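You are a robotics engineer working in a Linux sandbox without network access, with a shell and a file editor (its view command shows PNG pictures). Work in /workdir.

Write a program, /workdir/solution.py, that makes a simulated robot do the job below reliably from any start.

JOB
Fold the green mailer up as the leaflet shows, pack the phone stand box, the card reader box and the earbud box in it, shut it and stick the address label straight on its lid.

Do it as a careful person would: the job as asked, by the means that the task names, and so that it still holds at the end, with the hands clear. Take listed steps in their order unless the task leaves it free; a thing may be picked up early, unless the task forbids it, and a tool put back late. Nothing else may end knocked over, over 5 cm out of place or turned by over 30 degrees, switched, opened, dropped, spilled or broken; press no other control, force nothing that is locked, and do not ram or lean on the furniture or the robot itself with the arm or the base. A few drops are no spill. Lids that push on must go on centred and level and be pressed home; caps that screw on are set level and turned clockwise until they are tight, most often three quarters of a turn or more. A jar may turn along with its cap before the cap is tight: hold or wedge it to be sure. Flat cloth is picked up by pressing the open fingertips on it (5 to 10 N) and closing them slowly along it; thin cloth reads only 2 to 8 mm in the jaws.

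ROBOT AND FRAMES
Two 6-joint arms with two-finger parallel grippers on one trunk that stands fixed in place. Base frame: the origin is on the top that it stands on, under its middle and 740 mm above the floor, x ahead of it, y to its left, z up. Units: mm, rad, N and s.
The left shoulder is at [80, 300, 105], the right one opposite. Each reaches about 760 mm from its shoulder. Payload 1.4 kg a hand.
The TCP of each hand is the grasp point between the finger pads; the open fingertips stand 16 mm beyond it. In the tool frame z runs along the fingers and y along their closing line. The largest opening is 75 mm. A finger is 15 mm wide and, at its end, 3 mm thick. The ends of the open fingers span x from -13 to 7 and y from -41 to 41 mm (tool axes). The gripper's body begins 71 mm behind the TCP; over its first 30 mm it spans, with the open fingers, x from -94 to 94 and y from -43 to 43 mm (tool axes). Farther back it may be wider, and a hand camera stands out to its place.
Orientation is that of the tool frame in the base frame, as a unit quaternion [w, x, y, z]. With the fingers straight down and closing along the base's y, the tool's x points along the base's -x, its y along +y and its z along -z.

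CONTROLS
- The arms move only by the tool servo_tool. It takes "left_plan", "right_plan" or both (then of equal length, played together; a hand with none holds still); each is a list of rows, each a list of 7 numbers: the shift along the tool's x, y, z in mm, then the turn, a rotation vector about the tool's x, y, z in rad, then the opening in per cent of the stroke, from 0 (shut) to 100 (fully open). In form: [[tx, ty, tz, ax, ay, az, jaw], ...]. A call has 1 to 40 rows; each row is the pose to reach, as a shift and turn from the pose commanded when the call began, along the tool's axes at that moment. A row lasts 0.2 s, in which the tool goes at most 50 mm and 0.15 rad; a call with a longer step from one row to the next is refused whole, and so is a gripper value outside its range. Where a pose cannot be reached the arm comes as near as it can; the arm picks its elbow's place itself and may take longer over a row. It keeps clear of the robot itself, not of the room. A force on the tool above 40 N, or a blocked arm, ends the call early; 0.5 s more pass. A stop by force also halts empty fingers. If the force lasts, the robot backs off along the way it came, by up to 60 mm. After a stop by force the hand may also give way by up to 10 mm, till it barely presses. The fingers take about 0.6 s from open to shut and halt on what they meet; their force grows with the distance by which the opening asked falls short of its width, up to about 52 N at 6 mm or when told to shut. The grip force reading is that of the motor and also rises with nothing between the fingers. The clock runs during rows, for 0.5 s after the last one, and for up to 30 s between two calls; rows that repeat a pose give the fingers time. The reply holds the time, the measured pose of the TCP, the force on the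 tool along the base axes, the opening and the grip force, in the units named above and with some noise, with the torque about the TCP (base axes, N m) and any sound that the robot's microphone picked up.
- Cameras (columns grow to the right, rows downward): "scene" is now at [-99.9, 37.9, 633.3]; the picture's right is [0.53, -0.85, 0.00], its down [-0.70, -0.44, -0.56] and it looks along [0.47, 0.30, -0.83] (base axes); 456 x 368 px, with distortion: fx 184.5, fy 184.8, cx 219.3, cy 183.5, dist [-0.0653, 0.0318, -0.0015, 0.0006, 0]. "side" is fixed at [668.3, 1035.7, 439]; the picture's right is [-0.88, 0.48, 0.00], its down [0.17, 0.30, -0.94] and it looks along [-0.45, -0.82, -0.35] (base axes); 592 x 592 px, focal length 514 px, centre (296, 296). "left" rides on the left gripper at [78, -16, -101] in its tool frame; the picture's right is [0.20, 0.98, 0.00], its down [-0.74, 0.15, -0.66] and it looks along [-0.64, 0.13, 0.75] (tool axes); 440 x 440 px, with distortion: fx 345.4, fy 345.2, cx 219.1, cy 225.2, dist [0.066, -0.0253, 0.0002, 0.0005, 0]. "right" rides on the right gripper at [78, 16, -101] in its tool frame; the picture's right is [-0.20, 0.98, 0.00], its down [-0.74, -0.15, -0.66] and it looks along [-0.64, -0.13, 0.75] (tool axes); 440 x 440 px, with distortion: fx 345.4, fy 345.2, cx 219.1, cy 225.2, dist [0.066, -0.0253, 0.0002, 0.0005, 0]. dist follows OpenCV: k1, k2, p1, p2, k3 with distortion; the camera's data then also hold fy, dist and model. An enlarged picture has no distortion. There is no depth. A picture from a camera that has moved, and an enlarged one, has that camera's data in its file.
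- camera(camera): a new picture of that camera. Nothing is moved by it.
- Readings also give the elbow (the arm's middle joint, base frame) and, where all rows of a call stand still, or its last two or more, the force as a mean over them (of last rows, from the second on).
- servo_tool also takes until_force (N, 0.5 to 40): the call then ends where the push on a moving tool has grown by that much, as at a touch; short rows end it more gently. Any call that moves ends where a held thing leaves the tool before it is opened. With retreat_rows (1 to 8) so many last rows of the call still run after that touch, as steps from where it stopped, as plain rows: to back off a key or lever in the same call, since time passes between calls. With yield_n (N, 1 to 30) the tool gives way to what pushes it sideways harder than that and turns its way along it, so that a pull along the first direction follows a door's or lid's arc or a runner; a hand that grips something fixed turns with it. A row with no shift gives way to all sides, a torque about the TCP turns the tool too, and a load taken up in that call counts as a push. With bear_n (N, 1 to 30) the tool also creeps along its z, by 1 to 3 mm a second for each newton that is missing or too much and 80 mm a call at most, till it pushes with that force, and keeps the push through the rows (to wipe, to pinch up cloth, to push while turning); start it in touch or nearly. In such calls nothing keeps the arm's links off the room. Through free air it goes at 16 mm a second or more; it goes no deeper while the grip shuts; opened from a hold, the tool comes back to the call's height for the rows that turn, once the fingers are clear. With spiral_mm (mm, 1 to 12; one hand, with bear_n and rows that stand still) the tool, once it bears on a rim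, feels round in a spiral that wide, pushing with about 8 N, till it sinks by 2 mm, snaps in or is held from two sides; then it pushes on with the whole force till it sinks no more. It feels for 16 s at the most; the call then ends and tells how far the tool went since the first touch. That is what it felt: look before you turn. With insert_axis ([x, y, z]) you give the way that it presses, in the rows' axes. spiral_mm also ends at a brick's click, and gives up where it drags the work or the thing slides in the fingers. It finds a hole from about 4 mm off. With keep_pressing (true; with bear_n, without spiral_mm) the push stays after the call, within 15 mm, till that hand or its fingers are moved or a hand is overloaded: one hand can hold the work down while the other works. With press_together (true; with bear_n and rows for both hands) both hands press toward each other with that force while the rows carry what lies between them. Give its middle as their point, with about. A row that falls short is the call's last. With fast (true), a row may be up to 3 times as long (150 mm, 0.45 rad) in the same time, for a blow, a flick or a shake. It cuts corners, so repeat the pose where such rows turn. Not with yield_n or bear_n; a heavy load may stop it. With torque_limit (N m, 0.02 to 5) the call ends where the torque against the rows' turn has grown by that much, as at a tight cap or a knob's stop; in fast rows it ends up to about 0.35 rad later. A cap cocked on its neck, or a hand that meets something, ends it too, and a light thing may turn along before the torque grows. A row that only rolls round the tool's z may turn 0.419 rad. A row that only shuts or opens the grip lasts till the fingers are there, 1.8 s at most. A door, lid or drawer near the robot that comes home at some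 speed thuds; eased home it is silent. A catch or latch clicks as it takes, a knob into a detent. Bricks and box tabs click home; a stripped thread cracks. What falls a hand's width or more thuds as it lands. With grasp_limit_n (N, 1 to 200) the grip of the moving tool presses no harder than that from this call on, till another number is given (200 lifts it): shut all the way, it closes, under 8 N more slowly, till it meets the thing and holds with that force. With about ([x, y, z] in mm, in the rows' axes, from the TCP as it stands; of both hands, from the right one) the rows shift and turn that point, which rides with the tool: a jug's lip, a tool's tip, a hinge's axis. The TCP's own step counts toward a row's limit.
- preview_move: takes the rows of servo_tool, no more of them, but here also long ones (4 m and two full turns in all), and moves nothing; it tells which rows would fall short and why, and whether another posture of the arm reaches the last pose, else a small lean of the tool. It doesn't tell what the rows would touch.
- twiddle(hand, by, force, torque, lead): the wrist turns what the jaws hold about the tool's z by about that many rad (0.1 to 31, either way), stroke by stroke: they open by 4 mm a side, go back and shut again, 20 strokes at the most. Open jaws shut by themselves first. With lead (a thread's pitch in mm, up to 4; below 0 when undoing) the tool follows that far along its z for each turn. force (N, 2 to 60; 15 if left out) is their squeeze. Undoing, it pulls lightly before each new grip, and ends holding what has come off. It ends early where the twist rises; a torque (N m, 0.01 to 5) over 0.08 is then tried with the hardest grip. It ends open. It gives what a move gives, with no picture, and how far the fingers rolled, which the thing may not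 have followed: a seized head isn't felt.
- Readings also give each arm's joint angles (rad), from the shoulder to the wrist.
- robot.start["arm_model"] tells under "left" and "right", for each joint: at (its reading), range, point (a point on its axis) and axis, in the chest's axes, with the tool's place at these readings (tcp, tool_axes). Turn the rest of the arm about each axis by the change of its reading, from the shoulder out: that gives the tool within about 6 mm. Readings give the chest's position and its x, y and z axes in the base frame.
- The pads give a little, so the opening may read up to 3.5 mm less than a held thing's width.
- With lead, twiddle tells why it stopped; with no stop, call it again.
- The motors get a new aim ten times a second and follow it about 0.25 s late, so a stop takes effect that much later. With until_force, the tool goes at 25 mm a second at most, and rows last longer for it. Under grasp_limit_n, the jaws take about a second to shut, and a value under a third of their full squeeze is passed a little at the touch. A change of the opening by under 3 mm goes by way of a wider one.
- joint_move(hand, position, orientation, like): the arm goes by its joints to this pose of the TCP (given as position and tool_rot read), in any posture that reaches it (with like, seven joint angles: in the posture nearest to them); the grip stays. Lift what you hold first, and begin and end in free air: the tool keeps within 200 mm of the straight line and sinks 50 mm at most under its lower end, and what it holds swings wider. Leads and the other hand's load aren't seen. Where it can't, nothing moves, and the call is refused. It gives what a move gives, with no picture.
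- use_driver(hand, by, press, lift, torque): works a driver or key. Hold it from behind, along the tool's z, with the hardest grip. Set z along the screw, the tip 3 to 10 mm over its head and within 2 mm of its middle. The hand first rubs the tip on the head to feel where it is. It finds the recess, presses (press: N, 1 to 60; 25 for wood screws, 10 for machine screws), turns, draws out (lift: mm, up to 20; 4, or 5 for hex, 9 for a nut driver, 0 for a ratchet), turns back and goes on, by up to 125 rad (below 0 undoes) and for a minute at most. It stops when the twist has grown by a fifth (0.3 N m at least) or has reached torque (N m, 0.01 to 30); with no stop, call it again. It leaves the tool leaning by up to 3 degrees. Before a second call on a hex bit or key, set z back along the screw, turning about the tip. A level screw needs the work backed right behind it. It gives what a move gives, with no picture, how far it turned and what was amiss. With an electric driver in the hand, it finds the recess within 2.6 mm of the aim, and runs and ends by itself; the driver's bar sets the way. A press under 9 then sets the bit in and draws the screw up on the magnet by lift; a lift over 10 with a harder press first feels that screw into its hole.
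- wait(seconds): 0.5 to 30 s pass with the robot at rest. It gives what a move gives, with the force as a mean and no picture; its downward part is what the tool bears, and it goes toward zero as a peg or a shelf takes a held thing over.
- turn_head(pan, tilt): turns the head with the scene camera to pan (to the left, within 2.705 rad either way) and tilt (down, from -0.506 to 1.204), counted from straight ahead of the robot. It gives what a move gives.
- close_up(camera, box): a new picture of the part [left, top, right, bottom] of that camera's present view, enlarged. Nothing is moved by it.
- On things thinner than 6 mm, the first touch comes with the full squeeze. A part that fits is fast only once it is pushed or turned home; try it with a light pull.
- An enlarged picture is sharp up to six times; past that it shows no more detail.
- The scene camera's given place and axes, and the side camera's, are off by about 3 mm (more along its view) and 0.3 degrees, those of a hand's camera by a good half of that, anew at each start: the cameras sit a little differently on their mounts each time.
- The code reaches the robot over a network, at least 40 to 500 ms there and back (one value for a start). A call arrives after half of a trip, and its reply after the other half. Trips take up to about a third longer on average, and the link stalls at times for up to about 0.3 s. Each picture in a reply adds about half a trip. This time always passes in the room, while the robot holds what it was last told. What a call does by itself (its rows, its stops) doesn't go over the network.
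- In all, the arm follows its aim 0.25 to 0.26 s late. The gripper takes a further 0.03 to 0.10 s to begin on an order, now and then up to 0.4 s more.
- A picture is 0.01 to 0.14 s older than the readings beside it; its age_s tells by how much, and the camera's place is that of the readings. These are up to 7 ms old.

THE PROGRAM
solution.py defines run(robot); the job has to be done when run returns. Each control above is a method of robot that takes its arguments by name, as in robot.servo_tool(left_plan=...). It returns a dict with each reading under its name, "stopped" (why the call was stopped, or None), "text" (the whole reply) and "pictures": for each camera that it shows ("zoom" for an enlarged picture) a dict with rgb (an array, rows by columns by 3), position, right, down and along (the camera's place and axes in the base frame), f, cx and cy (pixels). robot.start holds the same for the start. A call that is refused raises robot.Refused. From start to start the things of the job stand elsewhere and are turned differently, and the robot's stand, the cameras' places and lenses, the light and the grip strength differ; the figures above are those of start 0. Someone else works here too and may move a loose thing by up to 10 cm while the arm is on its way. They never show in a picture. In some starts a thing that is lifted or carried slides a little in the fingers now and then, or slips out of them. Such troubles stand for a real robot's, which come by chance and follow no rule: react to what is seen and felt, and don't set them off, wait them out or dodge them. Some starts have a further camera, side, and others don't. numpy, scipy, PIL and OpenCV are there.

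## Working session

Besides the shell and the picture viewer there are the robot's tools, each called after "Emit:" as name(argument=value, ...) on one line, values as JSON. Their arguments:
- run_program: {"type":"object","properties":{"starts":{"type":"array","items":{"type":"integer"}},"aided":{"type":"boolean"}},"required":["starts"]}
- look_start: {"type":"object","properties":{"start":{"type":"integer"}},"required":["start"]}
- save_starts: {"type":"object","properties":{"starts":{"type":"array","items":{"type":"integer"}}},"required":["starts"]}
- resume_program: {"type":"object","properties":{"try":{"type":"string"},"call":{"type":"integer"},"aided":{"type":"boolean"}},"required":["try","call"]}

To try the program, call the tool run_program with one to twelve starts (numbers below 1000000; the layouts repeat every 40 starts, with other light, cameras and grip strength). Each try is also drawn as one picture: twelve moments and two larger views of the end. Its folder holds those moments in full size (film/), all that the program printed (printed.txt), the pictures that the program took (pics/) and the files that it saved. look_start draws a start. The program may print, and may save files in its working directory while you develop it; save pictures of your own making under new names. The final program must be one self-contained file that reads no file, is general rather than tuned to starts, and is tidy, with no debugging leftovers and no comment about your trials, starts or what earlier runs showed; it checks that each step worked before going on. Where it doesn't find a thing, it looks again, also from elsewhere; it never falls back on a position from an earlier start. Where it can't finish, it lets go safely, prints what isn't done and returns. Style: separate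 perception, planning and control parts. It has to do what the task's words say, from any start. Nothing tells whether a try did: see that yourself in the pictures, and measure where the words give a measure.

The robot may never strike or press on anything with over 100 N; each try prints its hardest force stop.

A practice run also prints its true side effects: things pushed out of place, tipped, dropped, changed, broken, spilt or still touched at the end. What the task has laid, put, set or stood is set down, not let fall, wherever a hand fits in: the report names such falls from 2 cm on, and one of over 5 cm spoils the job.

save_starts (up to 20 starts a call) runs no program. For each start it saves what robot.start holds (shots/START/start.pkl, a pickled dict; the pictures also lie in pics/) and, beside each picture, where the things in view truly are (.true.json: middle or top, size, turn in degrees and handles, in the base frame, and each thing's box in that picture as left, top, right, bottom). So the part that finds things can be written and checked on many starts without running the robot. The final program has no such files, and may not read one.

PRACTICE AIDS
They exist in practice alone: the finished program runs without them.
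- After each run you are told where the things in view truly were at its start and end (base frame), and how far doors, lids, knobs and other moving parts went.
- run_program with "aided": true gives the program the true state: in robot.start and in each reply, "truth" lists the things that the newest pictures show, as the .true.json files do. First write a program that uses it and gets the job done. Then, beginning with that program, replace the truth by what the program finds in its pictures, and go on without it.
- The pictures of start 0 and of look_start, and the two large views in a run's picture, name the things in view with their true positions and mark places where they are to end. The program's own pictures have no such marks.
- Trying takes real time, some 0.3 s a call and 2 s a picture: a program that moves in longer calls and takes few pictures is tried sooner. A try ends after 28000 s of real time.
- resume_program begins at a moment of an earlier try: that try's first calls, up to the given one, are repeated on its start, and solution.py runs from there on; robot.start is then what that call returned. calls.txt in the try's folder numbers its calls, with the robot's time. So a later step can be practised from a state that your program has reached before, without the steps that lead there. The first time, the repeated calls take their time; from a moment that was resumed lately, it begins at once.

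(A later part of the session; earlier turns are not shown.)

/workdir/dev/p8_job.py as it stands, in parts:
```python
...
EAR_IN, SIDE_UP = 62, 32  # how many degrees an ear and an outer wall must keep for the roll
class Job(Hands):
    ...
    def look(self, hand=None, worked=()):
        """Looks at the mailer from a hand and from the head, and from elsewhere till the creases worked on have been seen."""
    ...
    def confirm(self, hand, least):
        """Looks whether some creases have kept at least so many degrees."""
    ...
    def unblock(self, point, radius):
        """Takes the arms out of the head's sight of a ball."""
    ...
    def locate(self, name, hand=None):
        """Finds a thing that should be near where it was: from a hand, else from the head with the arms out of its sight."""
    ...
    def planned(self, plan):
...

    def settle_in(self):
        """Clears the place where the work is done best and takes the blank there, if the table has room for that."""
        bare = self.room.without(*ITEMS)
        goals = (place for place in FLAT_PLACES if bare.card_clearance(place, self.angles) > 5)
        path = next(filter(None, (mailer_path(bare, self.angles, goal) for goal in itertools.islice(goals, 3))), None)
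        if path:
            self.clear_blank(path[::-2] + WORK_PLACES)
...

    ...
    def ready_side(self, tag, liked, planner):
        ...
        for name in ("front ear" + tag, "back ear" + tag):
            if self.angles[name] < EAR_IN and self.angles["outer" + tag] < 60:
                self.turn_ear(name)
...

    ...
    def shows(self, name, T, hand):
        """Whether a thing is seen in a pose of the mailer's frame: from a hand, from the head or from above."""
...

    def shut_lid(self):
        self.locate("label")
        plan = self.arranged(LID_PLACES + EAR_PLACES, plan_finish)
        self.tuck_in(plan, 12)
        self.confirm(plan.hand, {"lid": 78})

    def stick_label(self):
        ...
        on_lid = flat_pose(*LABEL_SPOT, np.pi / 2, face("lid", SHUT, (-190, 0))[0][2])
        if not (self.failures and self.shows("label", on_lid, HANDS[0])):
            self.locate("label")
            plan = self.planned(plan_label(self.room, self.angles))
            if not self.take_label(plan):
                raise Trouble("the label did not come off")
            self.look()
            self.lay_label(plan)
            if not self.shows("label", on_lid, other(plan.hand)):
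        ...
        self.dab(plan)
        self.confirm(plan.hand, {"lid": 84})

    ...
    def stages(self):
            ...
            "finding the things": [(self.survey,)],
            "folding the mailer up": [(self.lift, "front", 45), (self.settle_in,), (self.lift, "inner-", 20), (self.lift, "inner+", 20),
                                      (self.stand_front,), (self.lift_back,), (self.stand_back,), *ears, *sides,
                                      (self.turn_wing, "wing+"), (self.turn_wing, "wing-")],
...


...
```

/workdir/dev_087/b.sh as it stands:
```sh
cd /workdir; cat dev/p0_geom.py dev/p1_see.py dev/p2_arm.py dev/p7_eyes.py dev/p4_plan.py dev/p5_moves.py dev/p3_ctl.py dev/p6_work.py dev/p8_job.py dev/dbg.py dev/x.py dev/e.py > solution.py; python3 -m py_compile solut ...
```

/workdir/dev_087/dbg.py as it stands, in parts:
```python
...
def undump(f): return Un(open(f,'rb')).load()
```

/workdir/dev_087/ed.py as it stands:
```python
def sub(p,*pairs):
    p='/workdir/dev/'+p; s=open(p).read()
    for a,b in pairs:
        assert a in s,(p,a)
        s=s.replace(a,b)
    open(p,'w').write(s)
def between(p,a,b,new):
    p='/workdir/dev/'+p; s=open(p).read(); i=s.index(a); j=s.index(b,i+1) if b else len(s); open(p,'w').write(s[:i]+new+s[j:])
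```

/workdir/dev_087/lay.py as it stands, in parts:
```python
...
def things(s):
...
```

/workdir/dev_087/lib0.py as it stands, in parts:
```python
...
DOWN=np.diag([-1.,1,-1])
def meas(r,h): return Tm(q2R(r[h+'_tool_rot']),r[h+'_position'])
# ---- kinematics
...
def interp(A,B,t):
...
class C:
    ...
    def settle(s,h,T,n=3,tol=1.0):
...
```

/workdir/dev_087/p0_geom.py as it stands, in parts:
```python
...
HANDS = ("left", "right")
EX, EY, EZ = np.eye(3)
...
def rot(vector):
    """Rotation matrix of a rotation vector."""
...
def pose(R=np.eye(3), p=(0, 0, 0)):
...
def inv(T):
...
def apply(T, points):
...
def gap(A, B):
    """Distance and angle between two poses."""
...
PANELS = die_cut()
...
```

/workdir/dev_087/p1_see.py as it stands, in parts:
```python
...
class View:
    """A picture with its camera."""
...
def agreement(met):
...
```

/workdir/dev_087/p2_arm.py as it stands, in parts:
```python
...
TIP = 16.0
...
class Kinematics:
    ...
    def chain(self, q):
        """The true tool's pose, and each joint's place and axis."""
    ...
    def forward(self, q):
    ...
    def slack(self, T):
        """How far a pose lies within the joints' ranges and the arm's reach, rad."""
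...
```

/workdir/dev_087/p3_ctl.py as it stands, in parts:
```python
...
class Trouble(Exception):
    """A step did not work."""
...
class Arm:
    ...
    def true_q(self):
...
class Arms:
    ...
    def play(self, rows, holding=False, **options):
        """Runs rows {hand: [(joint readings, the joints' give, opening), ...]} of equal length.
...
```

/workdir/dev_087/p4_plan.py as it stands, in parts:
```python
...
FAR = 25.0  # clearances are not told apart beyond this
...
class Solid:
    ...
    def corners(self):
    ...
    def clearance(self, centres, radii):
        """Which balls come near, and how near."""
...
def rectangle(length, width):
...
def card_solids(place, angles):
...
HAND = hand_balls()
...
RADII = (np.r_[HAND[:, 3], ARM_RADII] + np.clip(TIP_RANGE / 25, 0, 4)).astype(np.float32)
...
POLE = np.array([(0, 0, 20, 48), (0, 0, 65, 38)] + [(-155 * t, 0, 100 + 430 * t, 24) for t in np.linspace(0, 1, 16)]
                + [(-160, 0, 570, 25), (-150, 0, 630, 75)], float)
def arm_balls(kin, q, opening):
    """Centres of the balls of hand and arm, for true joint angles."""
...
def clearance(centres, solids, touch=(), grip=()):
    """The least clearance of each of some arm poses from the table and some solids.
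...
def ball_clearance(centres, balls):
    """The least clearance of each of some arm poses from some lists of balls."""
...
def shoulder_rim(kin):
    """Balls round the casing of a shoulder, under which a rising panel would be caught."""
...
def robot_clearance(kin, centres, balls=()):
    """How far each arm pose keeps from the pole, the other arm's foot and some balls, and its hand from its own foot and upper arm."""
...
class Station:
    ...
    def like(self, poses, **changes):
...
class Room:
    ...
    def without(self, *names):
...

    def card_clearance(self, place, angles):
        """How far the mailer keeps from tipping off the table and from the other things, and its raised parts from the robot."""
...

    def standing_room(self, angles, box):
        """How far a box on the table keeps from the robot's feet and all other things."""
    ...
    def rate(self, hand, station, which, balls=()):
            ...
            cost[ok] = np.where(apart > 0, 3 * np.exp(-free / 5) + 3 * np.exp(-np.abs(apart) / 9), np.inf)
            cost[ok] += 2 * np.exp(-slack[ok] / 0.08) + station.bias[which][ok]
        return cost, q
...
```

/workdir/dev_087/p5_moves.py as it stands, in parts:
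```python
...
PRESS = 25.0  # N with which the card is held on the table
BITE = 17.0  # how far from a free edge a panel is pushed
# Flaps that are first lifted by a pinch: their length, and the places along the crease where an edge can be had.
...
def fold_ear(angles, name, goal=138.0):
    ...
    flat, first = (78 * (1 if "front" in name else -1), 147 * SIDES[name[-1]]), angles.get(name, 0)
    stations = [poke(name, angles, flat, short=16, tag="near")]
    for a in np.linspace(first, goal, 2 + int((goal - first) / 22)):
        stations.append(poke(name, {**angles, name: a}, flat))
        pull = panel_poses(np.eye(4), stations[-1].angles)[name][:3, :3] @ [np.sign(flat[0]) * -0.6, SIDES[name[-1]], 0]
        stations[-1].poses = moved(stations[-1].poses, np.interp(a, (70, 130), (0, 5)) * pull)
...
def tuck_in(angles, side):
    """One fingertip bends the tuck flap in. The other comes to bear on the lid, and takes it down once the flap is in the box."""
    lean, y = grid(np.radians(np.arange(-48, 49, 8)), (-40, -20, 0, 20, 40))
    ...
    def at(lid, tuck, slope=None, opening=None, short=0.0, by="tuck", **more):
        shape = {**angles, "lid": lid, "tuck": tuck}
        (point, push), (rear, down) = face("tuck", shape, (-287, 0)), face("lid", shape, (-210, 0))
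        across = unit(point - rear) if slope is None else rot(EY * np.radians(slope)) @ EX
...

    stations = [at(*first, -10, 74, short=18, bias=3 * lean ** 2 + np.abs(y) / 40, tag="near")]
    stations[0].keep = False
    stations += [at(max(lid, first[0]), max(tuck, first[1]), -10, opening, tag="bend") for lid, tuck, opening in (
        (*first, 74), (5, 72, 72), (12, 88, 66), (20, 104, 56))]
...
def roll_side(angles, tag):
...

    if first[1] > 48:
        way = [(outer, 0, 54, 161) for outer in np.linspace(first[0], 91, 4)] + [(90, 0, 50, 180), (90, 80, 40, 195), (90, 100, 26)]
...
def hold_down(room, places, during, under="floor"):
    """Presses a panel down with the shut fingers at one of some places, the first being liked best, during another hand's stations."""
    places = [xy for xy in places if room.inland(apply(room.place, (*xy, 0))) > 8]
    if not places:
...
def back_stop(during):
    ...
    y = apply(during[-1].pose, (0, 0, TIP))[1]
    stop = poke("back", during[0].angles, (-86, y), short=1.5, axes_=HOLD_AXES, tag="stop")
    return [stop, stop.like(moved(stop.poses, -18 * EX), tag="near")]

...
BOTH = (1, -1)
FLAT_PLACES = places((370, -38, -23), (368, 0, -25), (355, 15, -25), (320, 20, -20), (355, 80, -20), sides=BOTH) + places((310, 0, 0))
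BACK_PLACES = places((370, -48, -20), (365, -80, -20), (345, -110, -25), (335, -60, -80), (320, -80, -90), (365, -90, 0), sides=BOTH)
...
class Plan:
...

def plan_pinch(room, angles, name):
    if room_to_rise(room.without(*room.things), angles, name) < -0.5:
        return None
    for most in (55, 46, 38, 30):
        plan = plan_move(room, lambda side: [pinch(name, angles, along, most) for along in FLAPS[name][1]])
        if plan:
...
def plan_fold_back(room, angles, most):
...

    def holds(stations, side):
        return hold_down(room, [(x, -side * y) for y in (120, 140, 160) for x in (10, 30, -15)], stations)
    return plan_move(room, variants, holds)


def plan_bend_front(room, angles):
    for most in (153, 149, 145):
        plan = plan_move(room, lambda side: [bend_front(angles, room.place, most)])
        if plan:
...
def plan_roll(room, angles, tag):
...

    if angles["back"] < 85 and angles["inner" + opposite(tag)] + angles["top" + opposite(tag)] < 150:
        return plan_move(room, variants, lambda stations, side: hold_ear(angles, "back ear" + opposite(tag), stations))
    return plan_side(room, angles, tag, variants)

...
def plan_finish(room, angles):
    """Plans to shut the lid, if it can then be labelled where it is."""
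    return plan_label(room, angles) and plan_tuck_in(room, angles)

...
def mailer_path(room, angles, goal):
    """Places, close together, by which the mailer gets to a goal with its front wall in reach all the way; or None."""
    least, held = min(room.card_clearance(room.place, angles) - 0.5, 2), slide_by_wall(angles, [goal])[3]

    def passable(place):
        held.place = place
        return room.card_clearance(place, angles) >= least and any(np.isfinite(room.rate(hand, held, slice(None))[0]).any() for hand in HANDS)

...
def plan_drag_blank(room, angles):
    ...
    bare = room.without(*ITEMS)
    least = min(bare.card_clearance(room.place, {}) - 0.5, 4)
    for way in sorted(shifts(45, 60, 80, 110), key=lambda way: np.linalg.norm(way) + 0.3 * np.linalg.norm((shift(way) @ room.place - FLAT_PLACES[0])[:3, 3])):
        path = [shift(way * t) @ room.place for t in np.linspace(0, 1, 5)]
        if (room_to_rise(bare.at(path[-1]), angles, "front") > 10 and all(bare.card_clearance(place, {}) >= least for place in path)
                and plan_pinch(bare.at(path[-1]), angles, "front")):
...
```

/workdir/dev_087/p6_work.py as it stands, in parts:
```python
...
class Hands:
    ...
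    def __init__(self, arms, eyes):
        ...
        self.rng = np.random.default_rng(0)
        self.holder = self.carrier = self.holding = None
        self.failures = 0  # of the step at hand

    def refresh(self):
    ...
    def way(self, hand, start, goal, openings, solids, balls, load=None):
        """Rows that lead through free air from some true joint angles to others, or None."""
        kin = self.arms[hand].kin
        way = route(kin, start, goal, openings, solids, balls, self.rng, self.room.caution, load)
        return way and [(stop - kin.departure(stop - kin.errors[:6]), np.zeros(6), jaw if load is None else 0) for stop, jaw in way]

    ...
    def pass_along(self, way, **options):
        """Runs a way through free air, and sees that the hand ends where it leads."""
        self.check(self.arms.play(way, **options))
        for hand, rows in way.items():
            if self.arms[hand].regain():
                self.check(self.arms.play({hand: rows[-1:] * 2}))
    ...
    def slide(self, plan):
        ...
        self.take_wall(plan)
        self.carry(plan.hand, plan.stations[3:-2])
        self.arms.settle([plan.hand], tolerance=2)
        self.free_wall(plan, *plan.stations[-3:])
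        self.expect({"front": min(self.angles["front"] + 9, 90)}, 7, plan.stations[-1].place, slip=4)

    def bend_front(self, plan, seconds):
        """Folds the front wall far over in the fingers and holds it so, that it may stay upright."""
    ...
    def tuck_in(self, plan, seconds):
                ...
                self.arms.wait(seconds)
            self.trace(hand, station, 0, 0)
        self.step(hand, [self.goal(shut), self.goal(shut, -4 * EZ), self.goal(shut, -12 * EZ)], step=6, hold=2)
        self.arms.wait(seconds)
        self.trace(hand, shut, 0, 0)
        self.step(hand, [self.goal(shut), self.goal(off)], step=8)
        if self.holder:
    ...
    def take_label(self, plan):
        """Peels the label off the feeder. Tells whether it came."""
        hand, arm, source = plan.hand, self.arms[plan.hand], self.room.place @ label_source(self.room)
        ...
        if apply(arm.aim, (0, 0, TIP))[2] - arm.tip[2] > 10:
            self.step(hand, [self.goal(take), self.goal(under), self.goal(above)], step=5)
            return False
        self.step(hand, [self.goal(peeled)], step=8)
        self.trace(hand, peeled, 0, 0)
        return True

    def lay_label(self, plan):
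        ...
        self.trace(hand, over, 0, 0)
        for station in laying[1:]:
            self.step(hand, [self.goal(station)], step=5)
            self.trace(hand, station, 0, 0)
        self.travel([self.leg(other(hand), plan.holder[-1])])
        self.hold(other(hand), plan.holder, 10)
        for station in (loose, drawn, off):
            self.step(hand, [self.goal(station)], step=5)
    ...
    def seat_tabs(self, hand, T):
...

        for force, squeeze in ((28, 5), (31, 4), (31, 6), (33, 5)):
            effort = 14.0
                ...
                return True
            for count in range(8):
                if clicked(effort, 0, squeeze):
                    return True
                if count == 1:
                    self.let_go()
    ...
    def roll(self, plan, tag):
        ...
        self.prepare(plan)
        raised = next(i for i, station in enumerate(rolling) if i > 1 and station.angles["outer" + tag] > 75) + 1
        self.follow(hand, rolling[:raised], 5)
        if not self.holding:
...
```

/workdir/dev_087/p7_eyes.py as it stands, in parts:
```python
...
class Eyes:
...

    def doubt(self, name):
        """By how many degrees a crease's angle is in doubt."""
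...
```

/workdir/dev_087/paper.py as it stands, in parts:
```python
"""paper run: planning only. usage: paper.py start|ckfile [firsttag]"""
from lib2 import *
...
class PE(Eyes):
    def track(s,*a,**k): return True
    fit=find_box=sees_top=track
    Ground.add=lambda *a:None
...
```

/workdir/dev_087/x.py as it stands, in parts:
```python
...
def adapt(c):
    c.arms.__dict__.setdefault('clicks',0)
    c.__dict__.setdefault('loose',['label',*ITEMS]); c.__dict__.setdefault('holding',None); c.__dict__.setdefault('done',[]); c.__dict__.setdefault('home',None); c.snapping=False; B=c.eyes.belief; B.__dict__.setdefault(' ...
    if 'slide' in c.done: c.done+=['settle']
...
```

```bash
cd /workdir; for s in 50 63 70 43; do echo == $s; sed '/DONE settle_in/q' runs/087_start$s/log.txt | grep -E "believed|REGAIN|^[a-z_]+:" | cut -c1-130; done; echo == 77; grep "DONE lock_side_-" -A40 runs/087_start77/log.txt | grep -v "see[0-9]\|MISS" | sed -E 's/(fe-|be-|top-|inner-)=-?[0-9]+ ?//g' | cut -c1-150 | sed '/did not stay/q'
```

```text
== 50
lift: the front panel did not stay folded
   phone stand box believed [ 322. -375.   45.] true (array([ 324., -374.,    9.]), -135.0, 0)
   card reader box believed [276. 599. 135.] true (array([274., 597.,   9.]), 135.0, 0)
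   REGAIN right [15.07  0.07]
   earbud box believed [138. 718. -17.] true (array([130., 694.,  28.]), -8.0, 90)
   REGAIN right [17.21  0.07]
== 63
   phone stand box believed [ 337. -403.   63.] true (array([ 349., -376.,    9.]), 63.0, 0)
   earbud box believed [149. 652.   1.] true (array([145., 644.,  10.]), 1.0, 0)
   card reader box believed [ -52. -124.  -86.] true (array([ -46., -124.,    9.]), 94.0, 0)
== 70
   earbud box believed [ 275. -400.   45.] true (array([ 278., -401.,   10.]), 45.0, 0)
   card reader box believed [ -64. -121.   61.] true (array([ -62., -121.,    9.]), -119.0, 0)
== 43
lift: the front panel did not stay folded
   earbud box believed [ 349. -450.   -1.] true (array([ 349., -448.,   10.]), -1.0, 0)
== 77
DONE lock_side_- call 622 t=1218 cpu=90 [314. 253.] 172 front=84 back=88 lid=3 fe+=80 be+=79 outer+=-2 inner+=35 wing+=3 outer-=89 
PLAN left 1.5 b144 d12 -> b144 d12 hold [-0. 29.]b-112 d51
  feel -0.8
  down [ 2 30  1] e [ 3  1 -6] f0 l0.0 w0.1 g41 [ 1 -1 18] M[ 0 -9] y1 t0 back=91 fe+=67 
  near [-42 -74 140] e [ 0  1 -1] f0 l0.0 w0.0 g41 [-2 -5  1] M[  2 -10] y1 t0 back=91 fe+=67 
   [-57 -72 140] e [ 2  3 -1] f0 l0.0 w0.0 g41 [ 3 -1  2] M[  2 -10] y1 t0 back=91 lid=-2 fe+=67 
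   [-75 -71 138] e [ 4  4 -2] f0 l0.0 w0.0 g40 [ 4  3 -1] M[  2 -10] y1 t0 back=85 lid=-5 fe+=67 
   [-93 -71 132] e [ 4  4 -1] f0 l0.0 w0.0 g40 [7 2 0] M[  2 -10] y1 t0 back=85 lid=-22 fe+=67 
   [-95 -71 131] e [ 3  4 -1] f0 l0.0 w0.0 g41 [7 1 1] M[  2 -10] y1 t0 back=84 lid=-22 fe+=67 
PLAN right 0.7 b-90 d51 -> b-94 d25 hold [ -1. -20.]b-164 d64
  feel -2.7
  down [  3 -21   3] e [ 4  0 -4] f0 l0.0 w0.0 g41 [ 2  1 23] M[ 2 -5] y1 t0 inner+=27 
  near [  0 240  10] e [ 0  0 -2] f0 l0.0 w0.1 g41 [-3 -4 -1] M[ 2 -5] y1 t0 inner+=27 
   [  1 222  21] e [1 0 2] f3 l-0.7 w0.1 g41 [0 0 3] M[ 2 -5] y1 t0 inner+=30 
   [  1 217  30] e [ 1 -1  3] f3 l-1.7 w0.1 g41 [-1  0 -4] M[ 2 -5] y1 t0 outer+=4 top+=2 
   [  3 208  41] e [ 3  3 -4] f2 l4.2 w0.1 g41 [0 1 2] M[ 2 -5] y1 t0 outer+=8 top+=4 inner+=35 
   [  3 189  57] e [ 3 -1  3] f6 l-1.7 w0.1 g41 [ 0  4 -5] M[ 2 -5] y1 t0 outer+=14 top+=8 inner+=47 
   [  2 170  75] e [ 2  1 -3] f5 l1.1 w0.1 g41 [ 1  2 -5] M[ 2 -5] y1 t0 outer+=20 top+=13 inner+=59 
   [  1 136  97] e [ 1 -1  2] f6 l-1.0 w0.1 g41 [2 5 1] M[ 2 -5] y1 t0 fe+=68 inner+=36 
   [  2 105  98] e [ 2  1 -3] f5 l-0.1 w0.1 g41 [3 5 1] M[ 2 -5] y1 t0 fe+=68 be+=77 
   [  1 104  98] e [ 1  1 -3] f5 l-0.1 w0.1 g41 [2 4 1] M[ 2 -5] y1 t0 fe+=68 be+=77 
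raise_side: the outer+ panel did not stay folded
```

```bash
cd /workdir; cat > dev/t92.py <<'E'
from paper import *
import glob
for f,h in (('54/bad_414','left'),('54/bad_425','left'),('47/bad_101','left')):
    c=from_ck('/workdir/runs/087_start%s.pkl'%f); r=c.room; a=c.arms[h]
    cen=arm_balls(a.kin,a.true_q[None],a.opening)
    print(f,'tip',np.round(a.tip),'z',np.round(a.pose[:3,2],2),'x',np.round(a.pose[:3,0],2),'q',np.round(np.degrees(a.true_q)),'F',np.round(a.force),'room',np.round(clearance(cen,r.solids(c.angles))),'robot',np.round(robot_clearance(a.kin,cen)),'pole',np.round(ball_clearance(cen,[POLE])),'other',np.round(ball_clearance(cen,[c.balls(other(h))])),'low',np.round((cen[0,:,2]-RADII).min()))
print(np.degrees(a.kin.low).round(),np.degrees(a.kin.high).round())
E
sh /tmp/py t92.py; ls runs/087_start47/bad_* runs/087_start52/bad_* | tr '\n' ' ' | sed 's/runs.087_start//g'; echo; grep -B5 "outer+ panel did not" runs/087_start77/log.txt | grep see | head -12 | cut -c1-170; sed -n '413,417p' runs/087_start54/calls.txt
```

```text
54/bad_414 tip [201. 141.   7.] z [ 0.21 -0.58 -0.78] x [-0.78 -0.58  0.22] q [ 11. -28. 164.  23.  58.  58.] F [-2. -1. -2.] room [-1.] robot [16.] pole [150.] other [170.] low 4.0
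54/bad_425 tip [195. 143.   6.] z [ 0.2  -0.56 -0.8 ] x [-0.78 -0.59  0.21] q [ 12. -30. 164.  26.  60.  59.] F [-3. -1. -2.] room [3.] robot [13.] pole [145.] other [172.] low 3.0
47/bad_101 tip [96. 65. 43.] z [ 0.04 -0.16 -0.99] x [-0.19  0.97 -0.16] q [ 87.  -5. 122.  54.  92.   8.] F [-1. -0.  3.] room [25.] robot [17.] pole [17.] other [140.] low 42.0
[-148.  -88.    2.  -88.    2. -118.] [173. 118. 175.  88. 178. 118.]
47/bad_101.pkl 47/bad_116.pkl 47/bad_222.pkl 47/bad_303.pkl 47/bad_315.pkl 47/bad_594.pkl 47/bad_646.pkl 47/bad_66.pkl 47/bad_711.pkl 47/bad_764.pkl 47/bad_832.pkl 47/bad_886.pkl 47/bad_938.pkl 52/bad_139.pkl 52/bad_361.pkl 52/bad_427.pkl 52/bad_68.pkl 52/bad_869.pkl 52/bad_923.pkl 
   see128 right False 239/265 err [ 1 -5] -0.6 t0 1.7s outer+=50~10(3)
   see129 scene True 205/228 err [ 1 -5] -0.9 t0 0.9s
   see136 right False 230/261 err [ 2 -5] -0.9 t0 1.7s outer+=50~10(4)
   see137 scene True 202/222 err [ 2 -5] -0.9 t0 1.0s
   see138 right True 96/114 err [ 2 -5] -0.9 t0 0.1s
   see148 right True 20/40 err [ 2 -5] -0.5 t0 1.5s outer+=48~4(6)
   see149 scene True 199/223 err [ 0 -6] -1.1 t0 1.0s
   see150 right True 74/105 err [ 1 -6] -1.0 t0 0.3s
   see157 right True 28/42 err [ 2 -4] -0.2 t0 1.4s outer+=50~10(7)
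   see158 scene True 205/225 err [ 1 -5] -0.8 t0 1.3s
   see159 right True 73/110 err [ 1 -5] -0.9 t0 0.5s
   see160 right True 79/126 err [ 1 -5] -0.9 t0 1.8s
413 794.9 s servo_tool
414 800.6 s servo_tool
415 802.2 s servo_tool
416 803.8 s servo_tool
417 803.8 s close_up
```

```bash
cd /workdir/dev; cat > e1.py <<'E'
from ed import *
between('p4_plan.py','    def card_clearance(self, place, angles):','    def standing_room(self','''    def bears(self, *spots, margin=10):
        """Whether the table lies under some spots of the mailer's frame, so that they can be pressed on."""
        return all(self.inland(apply(self.place, (*xy, 0))) > margin for xy in spots)

    def card_gaps(self, place, angles):
        """How far the mailer keeps from tipping off the table, from the fixtures, from the robot with its raised parts, and from each thing."""
        robot = np.vstack([POLE, *([(*kin.base, 78), *shoulder_rim(kin)] for kin in self.kins.values())])
        panels, points = card_solids(place, angles).values(), blank_points(place, angles)

        def least(solids, centres, radii=0.0):
            return min([FAR] + [solid.clearance(centres, radii + np.zeros(len(centres)))[1].min(initial=FAR) for solid in solids])

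        gaps = [self.inland(apply(place, (-20 * (angles.get("back", 0) < 60), 0, 0))) - 40, least(self.fixtures.values(), points),
                least([panel for panel in panels if panel.corners[:, 2].max() > 12], robot[:, :3], robot[:, 3])]
        for thing in self.things.values():
            rim = np.linspace(thing.corners, np.roll(thing.corners, 2, 0), 7).reshape(-1, 3)
            gaps.append(least(panels, np.vstack([rim, rim * [1, 1, 0.5]])))
            if gaps[-1] < 1:
                gaps[-1] = min(gaps[-1], distance_to_blank(rim[:, :2], [place], angles).min())
        return np.array(gaps)

    def card_clearance(self, place, angles):
        return self.card_gaps(place, angles).min()

''')
sub('p4_plan.py',
('''            cost[ok] += 2 * np.exp(-slack[ok] / 0.08) + station.bias[which][ok]''',
 '''            cost[ok] += 2 * np.exp(-slack[ok] / 0.08) + np.interp(q[ok, 2], (2.72, 2.9), (0, 3)) + station.bias[which][ok]'''))
sub('p5_moves.py',
('''    least, held = min(room.card_clearance(room.place, angles) - 0.5, 2), slide_by_wall(angles, [goal])[3]
''','''    wanted = [2, 2, 2] + [10] * len(room.things)
    least = np.min([room.card_gaps(room.place, angles) - 0.5, np.maximum(room.card_gaps(goal, angles) - 0.5, 2), wanted], 0)
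    held = slide_by_wall(angles, [goal])[3]
'''),
('''        return room.card_clearance(place, angles) >= least and any(np.isfinite''','''        return all(room.card_gaps(place, angles) >= least) and any(np.isfinite'''),
('''    least = min(bare.card_clearance(room.place, {}) - 0.5, 4)''','''    least = np.minimum(bare.card_gaps(room.place, {}) - 0.5, 4)'''),
('''all(bare.card_clearance(place, {}) >= least for place in path)''','''all(all(bare.card_gaps(place, {}) >= least) for place in path)'''),
('''    places = [xy for xy in places if room.inland(apply(room.place, (*xy, 0))) > 8]''','''    places = [xy for xy in places if room.bears(xy)]'''),
('''    if room_to_rise(room.without(*room.things), angles, name) < -0.5:
        return None
    for most in (55, 46, 38, 30):
        plan = plan_move(room, lambda side: [pinch(name, angles, along, most) for along in FLAPS[name][1]])''',
'''    if room_to_rise(room.without(*room.things), angles, name) < -0.5:
        return None
    for most in (55, 46, 38, 30):
        plan = plan_move(room, lambda side: [pinch(name, angles, along, most) for along in pinch_spots(room, name)])'''),
('''def plan_pinch(room, angles, name):''','''def pinch_spots(room, name):
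    """Where along its crease a flap has the table under it."""
    panel = PANELS[name]
    return [along for along in FLAPS[name][1] if room.bears((panel.pivot + along * panel.axis - 4.5 * outward(name))[:2], margin=-4)]


def plan_pinch(room, angles, name):'''),
('''FLAT_PLACES = places((370, -38, -23), (368, 0, -25), (355, 15, -25), (320, 20, -20),''','''FLAT_PLACES = places((370, -38, -23), (368, 0, -25), (346, 20, -19), (320, 20, -20),'''),
# tuck
('''        shape = {**angles, "lid": lid, "tuck": tuck}
        (point, push), (rear, down)''','''        shape = {**angles, "back": np.interp(tuck, (first[1], first[1] + 30), (angles["back"], 90)) if by == "tuck" else 90, "lid": lid, "tuck": tuck}
        (point, push), (rear, down)'''),
('''    stations = [at(*first, -10, 74, short=18,''','''    ramp = max(first[0], 0) - 10
    stations = [at(*first, ramp, 74, short=18,'''),
('''max(tuck, first[1]), -10, opening, tag="bend")''','''max(tuck, first[1]), ramp, opening, tag="bend")'''),
('''    """One fingertip bends the tuck flap in. The other comes to bear on the lid, and takes it down once the flap is in the box."""''',
 '''    """One fingertip bends the tuck flap in, which draws the back wall upright.

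    The other comes to bear on the lid, and takes it down once the flap is in the box."""'''),
('''    stop = poke("back", during[0].angles, (-86, y), short=1.5,''','''    stop = poke("back", during[-1].angles, (-86, y), short=1.0,'''),
('''    if angles["back"] < 85 and angles["inner" + opposite(tag)] + angles["top" + opposite(tag)] < 150:
        return plan_move(room, variants, lambda stations, side: hold_ear(angles, "back ear" + opposite(tag), stations))
''','''    def holds(stations, side):
        return room.bears((-25, -105 * SIDES[tag])) and hold_ear(angles, "back ear" + opposite(tag), stations)

    if not room.bears((-10, 100 * SIDES[tag]), (30, 100 * SIDES[tag])):
        return None
    if angles["back"] < 85 and angles["inner" + opposite(tag)] + angles["top" + opposite(tag)] < 150:
        return plan_move(room, variants, holds)
'''),
('''    return plan_label(room, angles) and plan_tuck_in(room, angles)''',
 '''    return plan_label(room, angles) and plan_tuck_in(room, angles) if room.bears(*rectangle(70, 66) + LABEL_SPOT) else None'''),
)
sub('p6_work.py',
('''        self.carry(plan.hand, plan.stations[3:-2])
        self.arms.settle([plan.hand], tolerance=2)''','''        try:
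            self.carry(plan.hand, plan.stations[3:-2])
        except Trouble:
            self.expect(place=self.arms[plan.hand].pose @ inv(plan.stations[2].pose), slip=12)
            raise
        self.arms.settle([plan.hand], tolerance=2)'''),
('''        self.check(self.arms.play(way, **options))
        for hand, rows in way.items():
''','''        why = self.arms.play(way, **options)
        self.room.barred += [(hand, self.arms[hand].true_q) for hand in way if why and "force" in why]
        self.check(why)
        for hand, rows in way.items():
'''),
('''            for count in range(8):
                if clicked(effort, 0, squeeze):
                    return True
                if count == 1:''','''            for count in range(8):
                if clicked(effort, 0, squeeze) or (count == 0 and shut_home(squeeze)):
                    return True
                if count == 1:'''),
('''        for force, squeeze in ((28, 5), (31, 4), (31, 6), (33, 5)):''','''        def shut_home(squeeze):
            """Tabs that drag on the floor need more squeeze to get over their slots."""
            return any(arm.opening > 10.2 and clicked(0, 0, squeeze + more) for more in (0, 2, 4, 7, 11))

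        for force, squeeze in ((28, 5), (31, 4), (31, 5), (32, 4), (33, 6), (33, 4)):'''),
('''        raised = next(i for i, station in enumerate(rolling) if i > 1 and station.angles["outer" + tag] > 75) + 1
''','''        past_wing = 88 if self.angles["top" + tag] + self.angles["inner" + tag] > SOFT else 75
        raised = next(i for i, station in enumerate(rolling) if i > 1 and station.angles["outer" + tag] > past_wing) + 1
'''),
('''        self.holder = self.carrier = self.holding = None
''','''        self.holder = self.carrier = self.holding = None
        self.peeled = None  # the plan for the label while that is in a hand
'''),
('''        self.trace(hand, peeled, 0, 0)
        return True''','''        self.trace(hand, peeled, 0, 0)
        self.peeled = plan'''),
('''        """Peels the label off the feeder. Tells whether it came."""''','''        """Peels the label off the feeder."""'''),
('''self.goal(above)], step=5)
            return False''','''self.goal(above)], step=5)
            raise Trouble("the label did not come off")'''),
('''        for station in laying[1:]:
            self.step(hand, [self.goal(station)], step=5)
            self.trace(hand, station, 0, 0)
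        self.travel([self.leg(other(hand), plan.holder[-1])])
        self.hold(other(hand), plan.holder, 10)
''','''        self.peeled, self.carrier = None, hand
        for station in laying[1:]:
            self.step(hand, [self.goal(station)], step=5)
            self.trace(hand, station, 0, 0)
        self.travel([self.leg(other(hand), plan.holder[-1])])
        self.hold(other(hand), plan.holder, 10)
'''),
('''            self.trace(hand, station, 0, 0)
        self.let_go()

    def dab(''','''            self.trace(hand, station, 0, 0)
        self.carrier = None
        self.let_go()

    def dab('''),
)
sub('p5_moves.py',('''    if first[1] > 48:''','''    if first[1] > SOFT:'''),
('''BITE = 17.0 ''','''SOFT = 48.0  # an inner wall that rests rolled over by more has a crease too soft to lift the outer wall
BITE = 17.0 '''))
sub('p7_eyes.py',
('''    def doubt(self, name):''','''    def choose(self, view, shapes):
        """Fits the mailer in each of some shapes, given by the angles of some creases, and keeps the one that the picture bears out best."""
        before, found = copy.deepcopy(self.belief), []
        for angles in shapes:
            self.recall(copy.deepcopy(before))
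            self.expect(angles, 6)
            if self.fit(view, "mailer"):
                found.append((agreement(self.belief.met), self.belief))
        self.recall(max(found, key=lambda each: each[0])[1] if found else before)
        return bool(found)

    def doubt(self, name):'''))
sub('p8_job.py',
('''    def settle_in(self):
        """Clears the place where the work is done best and takes the blank there, if the table has room for that."""
        bare = self.room.without(*ITEMS)
        goals = (place for place in FLAT_PLACES if bare.card_clearance(place, self.angles) > 5)
''','''    def settle_in(self, *flaps):
        """Clears the best place at which some flaps can be pinched, and takes the blank there, if the table has room for that."""
        bare = self.room.without(*ITEMS)
        goals = (place for place in FLAT_PLACES if bare.card_clearance(place, self.angles) > 5 and all(pinch_spots(bare.at(place), name) for name in flaps))
'''),
('''[(self.lift, "front", 45), (self.settle_in,), (self.lift, "inner-", 20), (self.lift, "inner+", 20),
                                      (self.stand_front,),''','''[(self.lift, "front", 45), (self.settle_in, "inner-", "inner+"), (self.lift, "inner-", 20), (self.lift, "inner+", 20),
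                                      (self.settle_in,), (self.stand_front,),'''),
('''            if self.angles[name] < EAR_IN and self.angles["outer" + tag] < 60:''',
 '''            if self.angles[name] < (min(73 + 4 * self.failures, 84) if self.angles["outer" + tag] < 25 else EAR_IN * (self.angles["outer" + tag] < 60)):'''),
('''        self.tuck_in(plan, 12)
        self.confirm(plan.hand, {"lid": 78})
''','''        self.tuck_in(plan, 12)
        self.confirm_shut(78)
'''),
('''    def shut_lid(self):
        self.locate("label")
''','''    def confirm_shut(self, least):
        """Looks whether the lid has stayed down or has sprung up with its flap out."""
        point = apply(self.room.place, (0, 0, 80))
        self.unblock(point, 130)
        seen = self.eyes.choose(self.eyes.head_view(point, 200), [{"lid": lid, "tuck": 92 if lid > 80 else 64} for lid in (88, 70, 54, 38, 22, 6)])
        self.refresh()
        if not seen or self.angles["lid"] < least:
            raise Trouble("the lid did not stay shut" if seen else "the lid is not seen")

    def shut_lid(self):
        if self.angles["lid"] >= 78:
            return self.confirm_shut(78)
        self.locate("label")
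'''),
('''        if not (self.failures and self.shows("label", on_lid, HANDS[0])):
            self.locate("label")
            plan = self.planned(plan_label(self.room, self.angles))
            if not self.take_label(plan):
                raise Trouble("the label did not come off")
            self.look()
''','''        if self.peeled or not (self.failures and self.shows("label", on_lid, HANDS[0])):
            if not self.peeled:
                self.locate("label")
                self.take_label(self.planned(plan_label(self.room, self.angles)))
            plan = self.peeled
            self.look()
'''),
('''        self.confirm(plan.hand, {"lid": 84})''','''        self.confirm_shut(84)'''),
)
sub('x.py',("    c.arms.__dict__.setdefault('clicks',0)\n","    c.arms.__dict__.setdefault('clicks',0); c.__dict__.setdefault('peeled',None)\n"))
sub('paper.py',("    fit=find_box=sees_top=track","    fit=find_box=sees_top=choose=track"))
E
python3 e1.py; cat e.py b.sh pp.sh; sed -n '/^def agreement/,/^$/p;/^def best_fit/,/^    return/p' p1_see.py; cat vv.py | head -20
```

```text
def main(robot):
    c=(PX if 'PX' in globals() else X).get(robot,1)
    for steps in c.stages().values():
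        for f,*a in steps: c.do(f.__name__+''.join('_'+x.replace(' box','') for x in a if isinstance(x,str)),f,*a,tries=7)
cd /workdir; cat dev/p0_geom.py dev/p1_see.py dev/p2_arm.py dev/p7_eyes.py dev/p4_plan.py dev/p5_moves.py dev/p3_ctl.py dev/p6_work.py dev/p8_job.py dev/dbg.py dev/x.py dev/e.py > solution.py; python3 -m py_compile solution.py
#!/bin/sh
# paper runs from real surveys: pp.sh starts...
cd /workdir/dev; for s in "$@"; do echo $s; done | OMP_NUM_THREADS=1 xargs -P2 -I{} sh -c 'timeout ${TO:-280} python3 paper.py $(ls /workdir/runs/*_start{}/ck_survey* | tail -1) > /tmp/pp{}.txt 2>&1'
for s in "$@"; do echo "== $s"; python3 - <<P
import re
o=''
for l in open('/tmp/pp$s.txt'):
    m=re.match(r'DONE (.*?) \[ *(-?\d+)\. +(-?\d+)\.\] (\S+) cpu (\d+) sim (\d+)',l)
    if m: o+='%s%s%s '%(m[1].replace('turn_ear_','').replace('ront ear','e').replace('ack ear','e').replace('_side_','').replace('turn_wing_','').replace('lift_','l').replace('stand_','s')[:9],'(%s,%s,%s)'%m.group(2,3,4) if o[-1:] in '>f' else '','[%ss]'%m[5] if int(m[5])>9 else '')
    elif 'slid' in l: o+='>'
    elif 'fetch' in l: o+='f'
    else: o+='\n  '+l.strip()[:140]+'\n'
print(o)
P
done
def agreement(met):
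    return met.sum() - 0.7 * (~met).sum()

def best_fit(view, shape, model, first, tries=6):
    """The best of some fits. Which edges show depends on the guess, so they begin from different ones."""
    rng, best = np.random.default_rng(0), (-np.inf, None)
    for i in range(tries):
        z = first if i == 0 else best[1][0] if i % 2 else first + rng.normal(0, 1, len(first))
        for _ in range(2):
            z = search_edges(view, shape, model, z, rng)
        z, _, _, met = fit = fit_edges(view, shape, model, z, (3, 2))
        score = agreement(met) - z @ z / 2
        if score > best[0]:
            best = score, fit
        if best[1][3].sum() > 0.75 * len(best[1][3]) - 3:
            break
    return best[1]
"""vv.py cols size run_start:num ... -> m.png (with believed outline if o)"""
from lib2 import *
cols,size=int(sys.argv[1]),int(sys.argv[2]); ims=[]
for a in sys.argv[3:]:
    d,n=a.split(':'); r,s=d.split('_'); v,b0,sp,b1,ta,ok,tr=undump(f'/workdir/runs/{r}_start{s}/v%03d.pkl'%int(n.rstrip('o')))
    im=np.ascontiguousarray((255*(v.rgb[:,:,::-1]/255.)**0.7).astype(np.uint8))
    if n[-1]=='o':
        for k,T in CARD_SHAPE.poses(b1).items():
            o=PANELS[k].outline; cv2.polylines(im,[v.project(apply(T,np.c_[o,np.zeros(len(o))])).astype(np.int32)],True,(0,0,255),1)
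    im=cv2.resize(im,(size,size),interpolation=cv2.INTER_AREA); cv2.putText(im,a,(3,14),0,.5,(0,255,255),1); ims.append(im)
while len(ims)%cols: ims.append(0*ims[0])
cv2.imwrite('/workdir/m.png',np.vstack([np.hstack(ims[i:i+cols]) for i in range(0,len(ims),cols)]))
```

```bash
cd /workdir; cat > dev/t93.py <<'E'
from paper import *
import glob,re
for s,first in ((54,133),(52,140),(77,228)):
    c=undump(glob.glob('/workdir/runs/087_start%d/ck_crease_tuck*'%s)[0])[0]; E=c.eyes; E.__class__=Eyes; B0=copy.deepcopy(E.belief); n=0
    for f in sorted(glob.glob('/workdir/runs/087_start%d/v*.pkl'%s))[first-1:]:
        v,b0,sp,b1,ta,ok,tr=undump(f)
        if v.source!='scene' or n>3: continue
        n+=1
        w=View.__new__(View); w.__dict__.update(v.__dict__)
        tmp=View({'rgb':v.rgb,'position':[0,0,0],'right':[1,0,0],'down':[0,1,0],'along':[0,0,1],'f':1,'cx':0,'cy':0}); w.smooth,w.shares=tmp.smooth,tmp.shares
        E.recall(copy.deepcopy(B0)); e0=E.belief['scene']; given=v.pose@inv(pose(rot(e0[3:]),e0[:3])); w.eye=lambda e,g=given:g@pose(rot(e[3:]),e[:3])
        E.belief.put('mailer',b0,sp); B=copy.deepcopy(E.belief); o=''
        for lid in (88,70,54,38,22,6):
            E.recall(copy.deepcopy(B)); g=E.choose(w,[{'lid':lid,'tuck':92 if lid>80 else 64}]); o+=' %s'%('%.0f:%.0f'%(E.angles['lid'],agreement(E.belief.met)) if g else '-')
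        print(s,f[-7:-4],'true',ta.get('lid'),o)
E
sh /tmp/py t93.py; cd dev; TO=150 sh pp.sh 43 48 47 52 78 77 63 70
```

```text
54 134 true 54.8  88:43 61:73 57:79 51:70 44:57 -
54 137 true 53.0  88:45 60:86 56:109 54:80 30:55 2:38
54 139 true 79.3  - - - - - -
54 141 true 54.6  - - - - - -
52 141 true 85.7  87:108 72:78 54:48 38:41 22:34 6:36
52 142 true 85.7  88:109 71:66 54:28 - 22:22 -
52 143 true 85.7  88:100 71:61 - - - -
52 144 true 85.7  87:112 72:82 54:29 - - -
77 229 true 22.8  - - - - - -
77 232 true 26.6  - - - - - -
77 233 true 61.7  92:18 - 48:13 38:11 22:8 7:8
77 234 true 31.8  - - - - - -
== 43
lfront(252,188,34) f>settle_in(346,20,-19) linner- linner+ >settle_in(370,-38,-23) sfront >lback(346,20,-19) >sback(345,110,25) >fe-(335,0,0) be- fe+ be+ raise- >>lock-(340,0,160) raise+ lock+ wing+ >wing-(280,-95,150) fpack_phon(280,-95,150) fpack_card(280,-95,150) pack_earb >crease_tu(290,-90,-150) >>shut_lid(290,-110,0) stick_lab sclear 
== 48
lfront(255,320,8) fff>settle_in(346,20,-19) linner- linner+ >settle_in(370,-38,-23) sfront >lback(346,20,-19) >
  noway left [ 23. -11.  74.  34.  90.   0.] 25/233 [ 87.   8. 169. -74. 108. -68.] 6/15

  noway left [ 23. -11.  74.  34.  90.   0.] 25/233 [ 87.   8. 169. -74. 108. -68.] 6/15

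  stand_back: there is no free way for the hands
>sback(320,-80,-90)[15s] >fe-(320,20,-20) be- fe+ be+ raise- >lock-(300,-30,-160) raise+ lock+ wing+ wing- >pack_phon(280,0,140) >pack_card(280,0,-140) >pack_earb(280,0,140) >crease_tu(290,90,150) 
  noway left [ 38. -21. 136.  32.  68. -66.] 14/72 [ 25.  58.  56.  88.  44. -11.] -5/90

  noway left [ 34. -11.  52.  34.  90.   0.] 25/166 [ 25.  58.  56.  88.  44. -11.] -5/66

  shut_lid: there is no free way for the hands
shut_lid stick_lab sclear 
== 47
lfront(291,287,-7) fff>settle_in(370,-38,-23) linner- linner+ >>settle_in(370,38,23) sfront lback sback >fe-(335,0,0) be- fe+ be+ raise- >lock-(335,20,140) raise+ >lock+(310,0,-170) wing+ wing- pack_phon >pack_card(280,0,140) >pack_earb(280,0,-140) >crease_tu(290,-90,-150) >>shut_lid(290,90,150) stick_lab sclear 
== 52
lfront(353,363,11) fff>>settle_in(370,-38,-23) linner- linner+ >>settle_in(370,38,23) sfront lback >sback(370,48,20) >fe-(335,0,0) be- fe+ be+ raise- >lock-(335,20,140) raise+ >lock+(310,0,-170) wing+ wing- >pack_phon(280,0,140) >pack_card(280,0,-140) pack_earb >crease_tu(290,-90,-150) >>shut_lid(290,-110,0) stick_lab sclear 
== 78
lfront(316,-243,-32) settle_in >linner-(427,-280,-39) >linner+(435,-261,-8) settle_in >sfront(396,-274,-61) lback >sback(461,-283,-61) >fe-(320,20,-20) be- >fe+(335,0,-0) be+ raise- >>lock-(340,0,160) raise+ >lock+(340,0,-160) wing+ wing- >pack_phon(300,-90,50) pack_card pack_earb >crease_tu(345,-80,30) shut_lid stick_lab sclear 
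== 77
lfront(294,370,98) settle_in linner- >linner+(266,337,19) settle_in sfront >lback(439,308,-26)[18s] fffffffff>sback(387,396,64)[16s] fffffffff>>fe-(364,288,-62) >be-(375,275,-19) f>fe+(244,276,-5) be+ >raise-(255,338,24) 
  lock_side: no way to do it was found

  lock_side: no way to do it was found

  lock_side: no way to do it was found

  FAIL lock_side failed

== 63
lfront(258,95,-4) fff>settle_in(346,20,-19) linner- linner+ >settle_in(370,-38,-23) sfront >lback(346,20,-19) >
  noway left [ 23. -11.  74.  34.  90.  -0.] 25/234 [ 87.   9. 168. -75. 108. -67.] 6/15
sback[10s] fe- be- >fe+(320,20,-20) be+ raise- >lock-(300,-30,-160) raise+ lock+ >wing+(290,-90,-180) wing- >pack_phon(280,0,140) f>pack_card(280,0,-140) pack_earb >crease_tu(290,-90,-150) >>shut_lid(290,-110,0) stick_lab sclear 
== 70
lfront(258,228,12) ff>settle_in(346,20,-19) linner- linner+ >settle_in(370,-38,-23) sfront >lback(346,20,-19) >
  noway left [ 23. -11.  74.  34.  90.  -0.] 25/233 [ 83.   8. 169. -75. 105. -68.] 6/15
sback fe- >be-(320,20,-20) >fe+(310,0,-0) be+ raise- >>lock-(310,0,170) raise+ lock+ wing+ wing- fpack_phon(310,0,170) pack_card pack_earb crease_tu 
  noway left [ 47.  -1. 121.  25.  71. -60.] 14/82 [26. 55. 60. 62. 40. 21.] -5/148

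  noway left [ 47.  -1. 121.  25.  71. -60.] 14/36 [26. 55. 60. 62. 40. 21.] -5/82

  shut_lid: there is no free way for the hands
shut_lid stick_lab sclear 
```

```bash
cd /workdir; cat > dev/t92.py <<'E'
from paper import *
import glob
c=from_ck('/workdir/runs/087_start54/bad_414.pkl'); k=c.arms['left'].kin
for q in ([11,-28,164,23,58,58],[12,-30,164,26,60,59],[87,8,169,-74,108,-68]):
    q=np.radians([q]); cen=arm_balls(k,q,0)[0]; T,pl,_=k.chain(q)
    d=np.linalg.norm(cen-k.base,axis=1)-RADII; d[-4:]=999; o=np.argsort(d)[:4]
    print(np.round(np.linalg.norm(pl[0,3:5]-k.base,axis=1)),[(int(i-len(HAND)),int(d[i]),np.round(cen[i]-k.base).astype(int).tolist()) for i in o])
c=from_ck('/workdir/runs/087_start54/bad_414.pkl'); p=plan_ear(c.room,c.angles,'back ear+'); print(p.hand,p.cost,np.round(np.degrees(c.leg(p.hand,p.stations[0])[1])),np.round(apply(c.room.place@p.stations[0].pose,(0,0,TIP))))
E
sh /tmp/py t92.py; sed -i 's/((54,133),(52,140),(77,228))/((52,146),)/; s/n>3/n>9/' dev/t93.py; sh /tmp/py t93.py; grep -n "force stop\|hardest" -r runs/087_start54/printed.txt | head -3
```

```text
[150. 142.] [(-2, 104, [136, -31, 28]), (8, 110, [108, -23, 102]), (-3, 112, [143, -49, 4]), (9, 118, [76, -17, 135])]
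[150. 138.] [(-2, 100, [131, -33, 31]), (-3, 107, [137, -49, 6]), (8, 109, [105, -24, 105]), (9, 117, [71, -17, 137])]
[133. 204.] [(8, 93, [9, -131, 22]), (9, 108, [8, -129, 69]), (10, 134, [7, -127, 116]), (7, 145, [11, -175, 48])]
left 2.1425260630977836 [ 12. -30. 164.  21.  59.  61.] [208. 138.   8.]
52 146 true 91.1  93:33 - - - - -
52 147 true 91.1  93:108 70:69 - - - -
52 149 true 91.1  92:102 70:49 54:40 38:38 22:34 6:32
52 151 true 91.0  92:75 71:65 54:48 38:50 22:38 6:42
```

```bash
cd /workdir/dev; cat > e1.py <<'E'
from ed import *
sub('p4_plan.py',(''' + np.interp(q[ok, 2], (2.72, 2.9), (0, 3)) + station.bias''',''' + station.bias'''))
sub('p5_moves.py',
('''    stop = poke("back", during[-1].angles, (-86, y), short=1.0,''','''    stop = poke("back", {**during[0].angles, "back": 90}, (-86, y), short=1.0,'''),
('''stop.like(moved(stop.poses, -18 * EX), tag="near")]''','''stop.like(moved(stop.poses, -20 * EX), angles=during[0].angles, tag="near")]'''),
('''    stations = [poke(name, angles, flat, short=16, tag="near")]
    for a in np.linspace(first, goal, 2 + int((goal - first) / 22)):
''','''    stations = [poke(name, angles, flat, short=16, tag="near")]
    stations[0].poses = moved(stations[0].poses, 6 * EZ)
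    for a in np.linspace(first, goal, 2 + int((goal - first) / 22)):
'''))
sub('p6_work.py',
('''        """Rows that lead through free air from some true joint angles to others, or None."""''','''        """Rows that lead through free air from some true joint angles to others, slowly at the end; or None."""'''),
('''        return way and [(stop - kin''','''        if way:
            before, jaw = way[-2][0] if len(way) > 1 else start, way[-1][1]
            length = max(gap(kin.forward(before), kin.forward(goal))[0], 50)
            way[-1:] = [(goal + (before - goal) * short / length, jaw) for short in (34, 20, 10, 4, 0)]
        return way and [(stop - kin'''))
sub('p8_job.py',
('''        path = next(filter(None, (mailer_path(bare, self.angles, goal) for goal in itertools.islice(goals, 3))), None)
''','''        paths = ([goal] if apart(bare.place, goal) < 15 else mailer_path(bare, self.angles, goal) for goal in itertools.islice(goals, 3))
        path = next(filter(None, paths), None)
'''))
E
python3 e1.py; TO=150 sh pp.sh 43 48 47 63 70 77
```

```text
== 43
lfront(252,188,34) f>settle_in(346,20,-19) linner- linner+ >settle_in(370,-38,-23) sfront >lback(346,20,-19) >
  noway left [ 23. -11.  74.  34.  90.   0.] 25/233 [ 93.   5. 168. -66. 133. -60.] 18/18
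sback fe- be- >fe+(335,0,-0) be+ raise- >>lock-(340,0,160) raise+ lock+ wing+ >wing-(280,-95,150) fpack_phon(280,-95,150) fpack_card(280,-95,150) pack_earb >crease_tu(290,-90,-150) >>shut_lid(290,-110,0) stick_lab sclear 
== 48
lfront(255,320,8) fff>settle_in(346,20,-19) linner- linner+ >settle_in(370,-38,-23) sfront >lback(346,20,-19) >sback(370,-48,-20) fe- be- >fe+(320,20,-20) be+ raise- >lock-(300,-30,-160) raise+ lock+ wing+ wing- >pack_phon(280,0,140) >pack_card(280,0,-140) >pack_earb(280,0,140) >crease_tu(290,90,150) >>shut_lid(290,110,-0) stick_lab sclear 
== 47
lfront(291,287,-7) fff>settle_in(370,-38,-23) linner- linner+ settle_in sfront lback sback fe- be- >fe+(320,20,-20) be+ raise- >lock-(300,-30,-160) raise+ lock+ >wing+(280,95,-150) wing- pack_phon >pack_card(280,0,140) >pack_earb(280,0,-140) >crease_tu(290,-90,-150) >>shut_lid(290,-110,0) stick_lab sclear 
== 63
lfront(258,95,-4) fff>settle_in(346,20,-19) linner- linner+ >settle_in(370,-38,-23) sfront >lback(346,20,-19) >sback(370,-48,-20) fe- be- >fe+(320,20,-20) be+ raise- >lock-(300,-30,-160) raise+ lock+ >wing+(290,-90,-180) wing- >pack_phon(280,0,140) f>pack_card(280,0,-140) pack_earb >crease_tu(290,-90,-150) >>shut_lid(290,-110,0) stick_lab sclear 
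== 70
lfront(258,228,12) ff>settle_in(346,20,-19) linner- linner+ >settle_in(370,-38,-23) sfront >lback(346,20,-19) >
  noway left [ 23. -11.  74.  34.  90.  -0.] 25/233 [ 83.   8. 169. -75. 105. -68.] 6/15
sback[10s] fe- >be-(320,20,-20) >fe+(310,0,-0) be+ raise- >>lock-(310,0,170) raise+ lock+ wing+ wing- fpack_phon(310,0,170) pack_card pack_earb crease_tu >shut_lid(320,-20,20) stick_lab sclear 
== 77
lfront(294,370,98) settle_in linner- >linner+(266,337,19) settle_in sfront >lback(439,308,-26)[18s] fffff>sback(381,372,49)[16s] >fe-(430,302,-63) >be-(412,306,-19) >fe+(407,338,176) >be+(337,332,148) >raise-(299,262,158) >lock-(346,242,173)[13s] raise+ >lock+(305,262,-166) >wing+(305,262,123) >wing-(271,343,53) f
  pack: no way to do it was found
f
  pack: no way to do it was found
f
  pack: no way to do it was found

  FAIL pack failed
```

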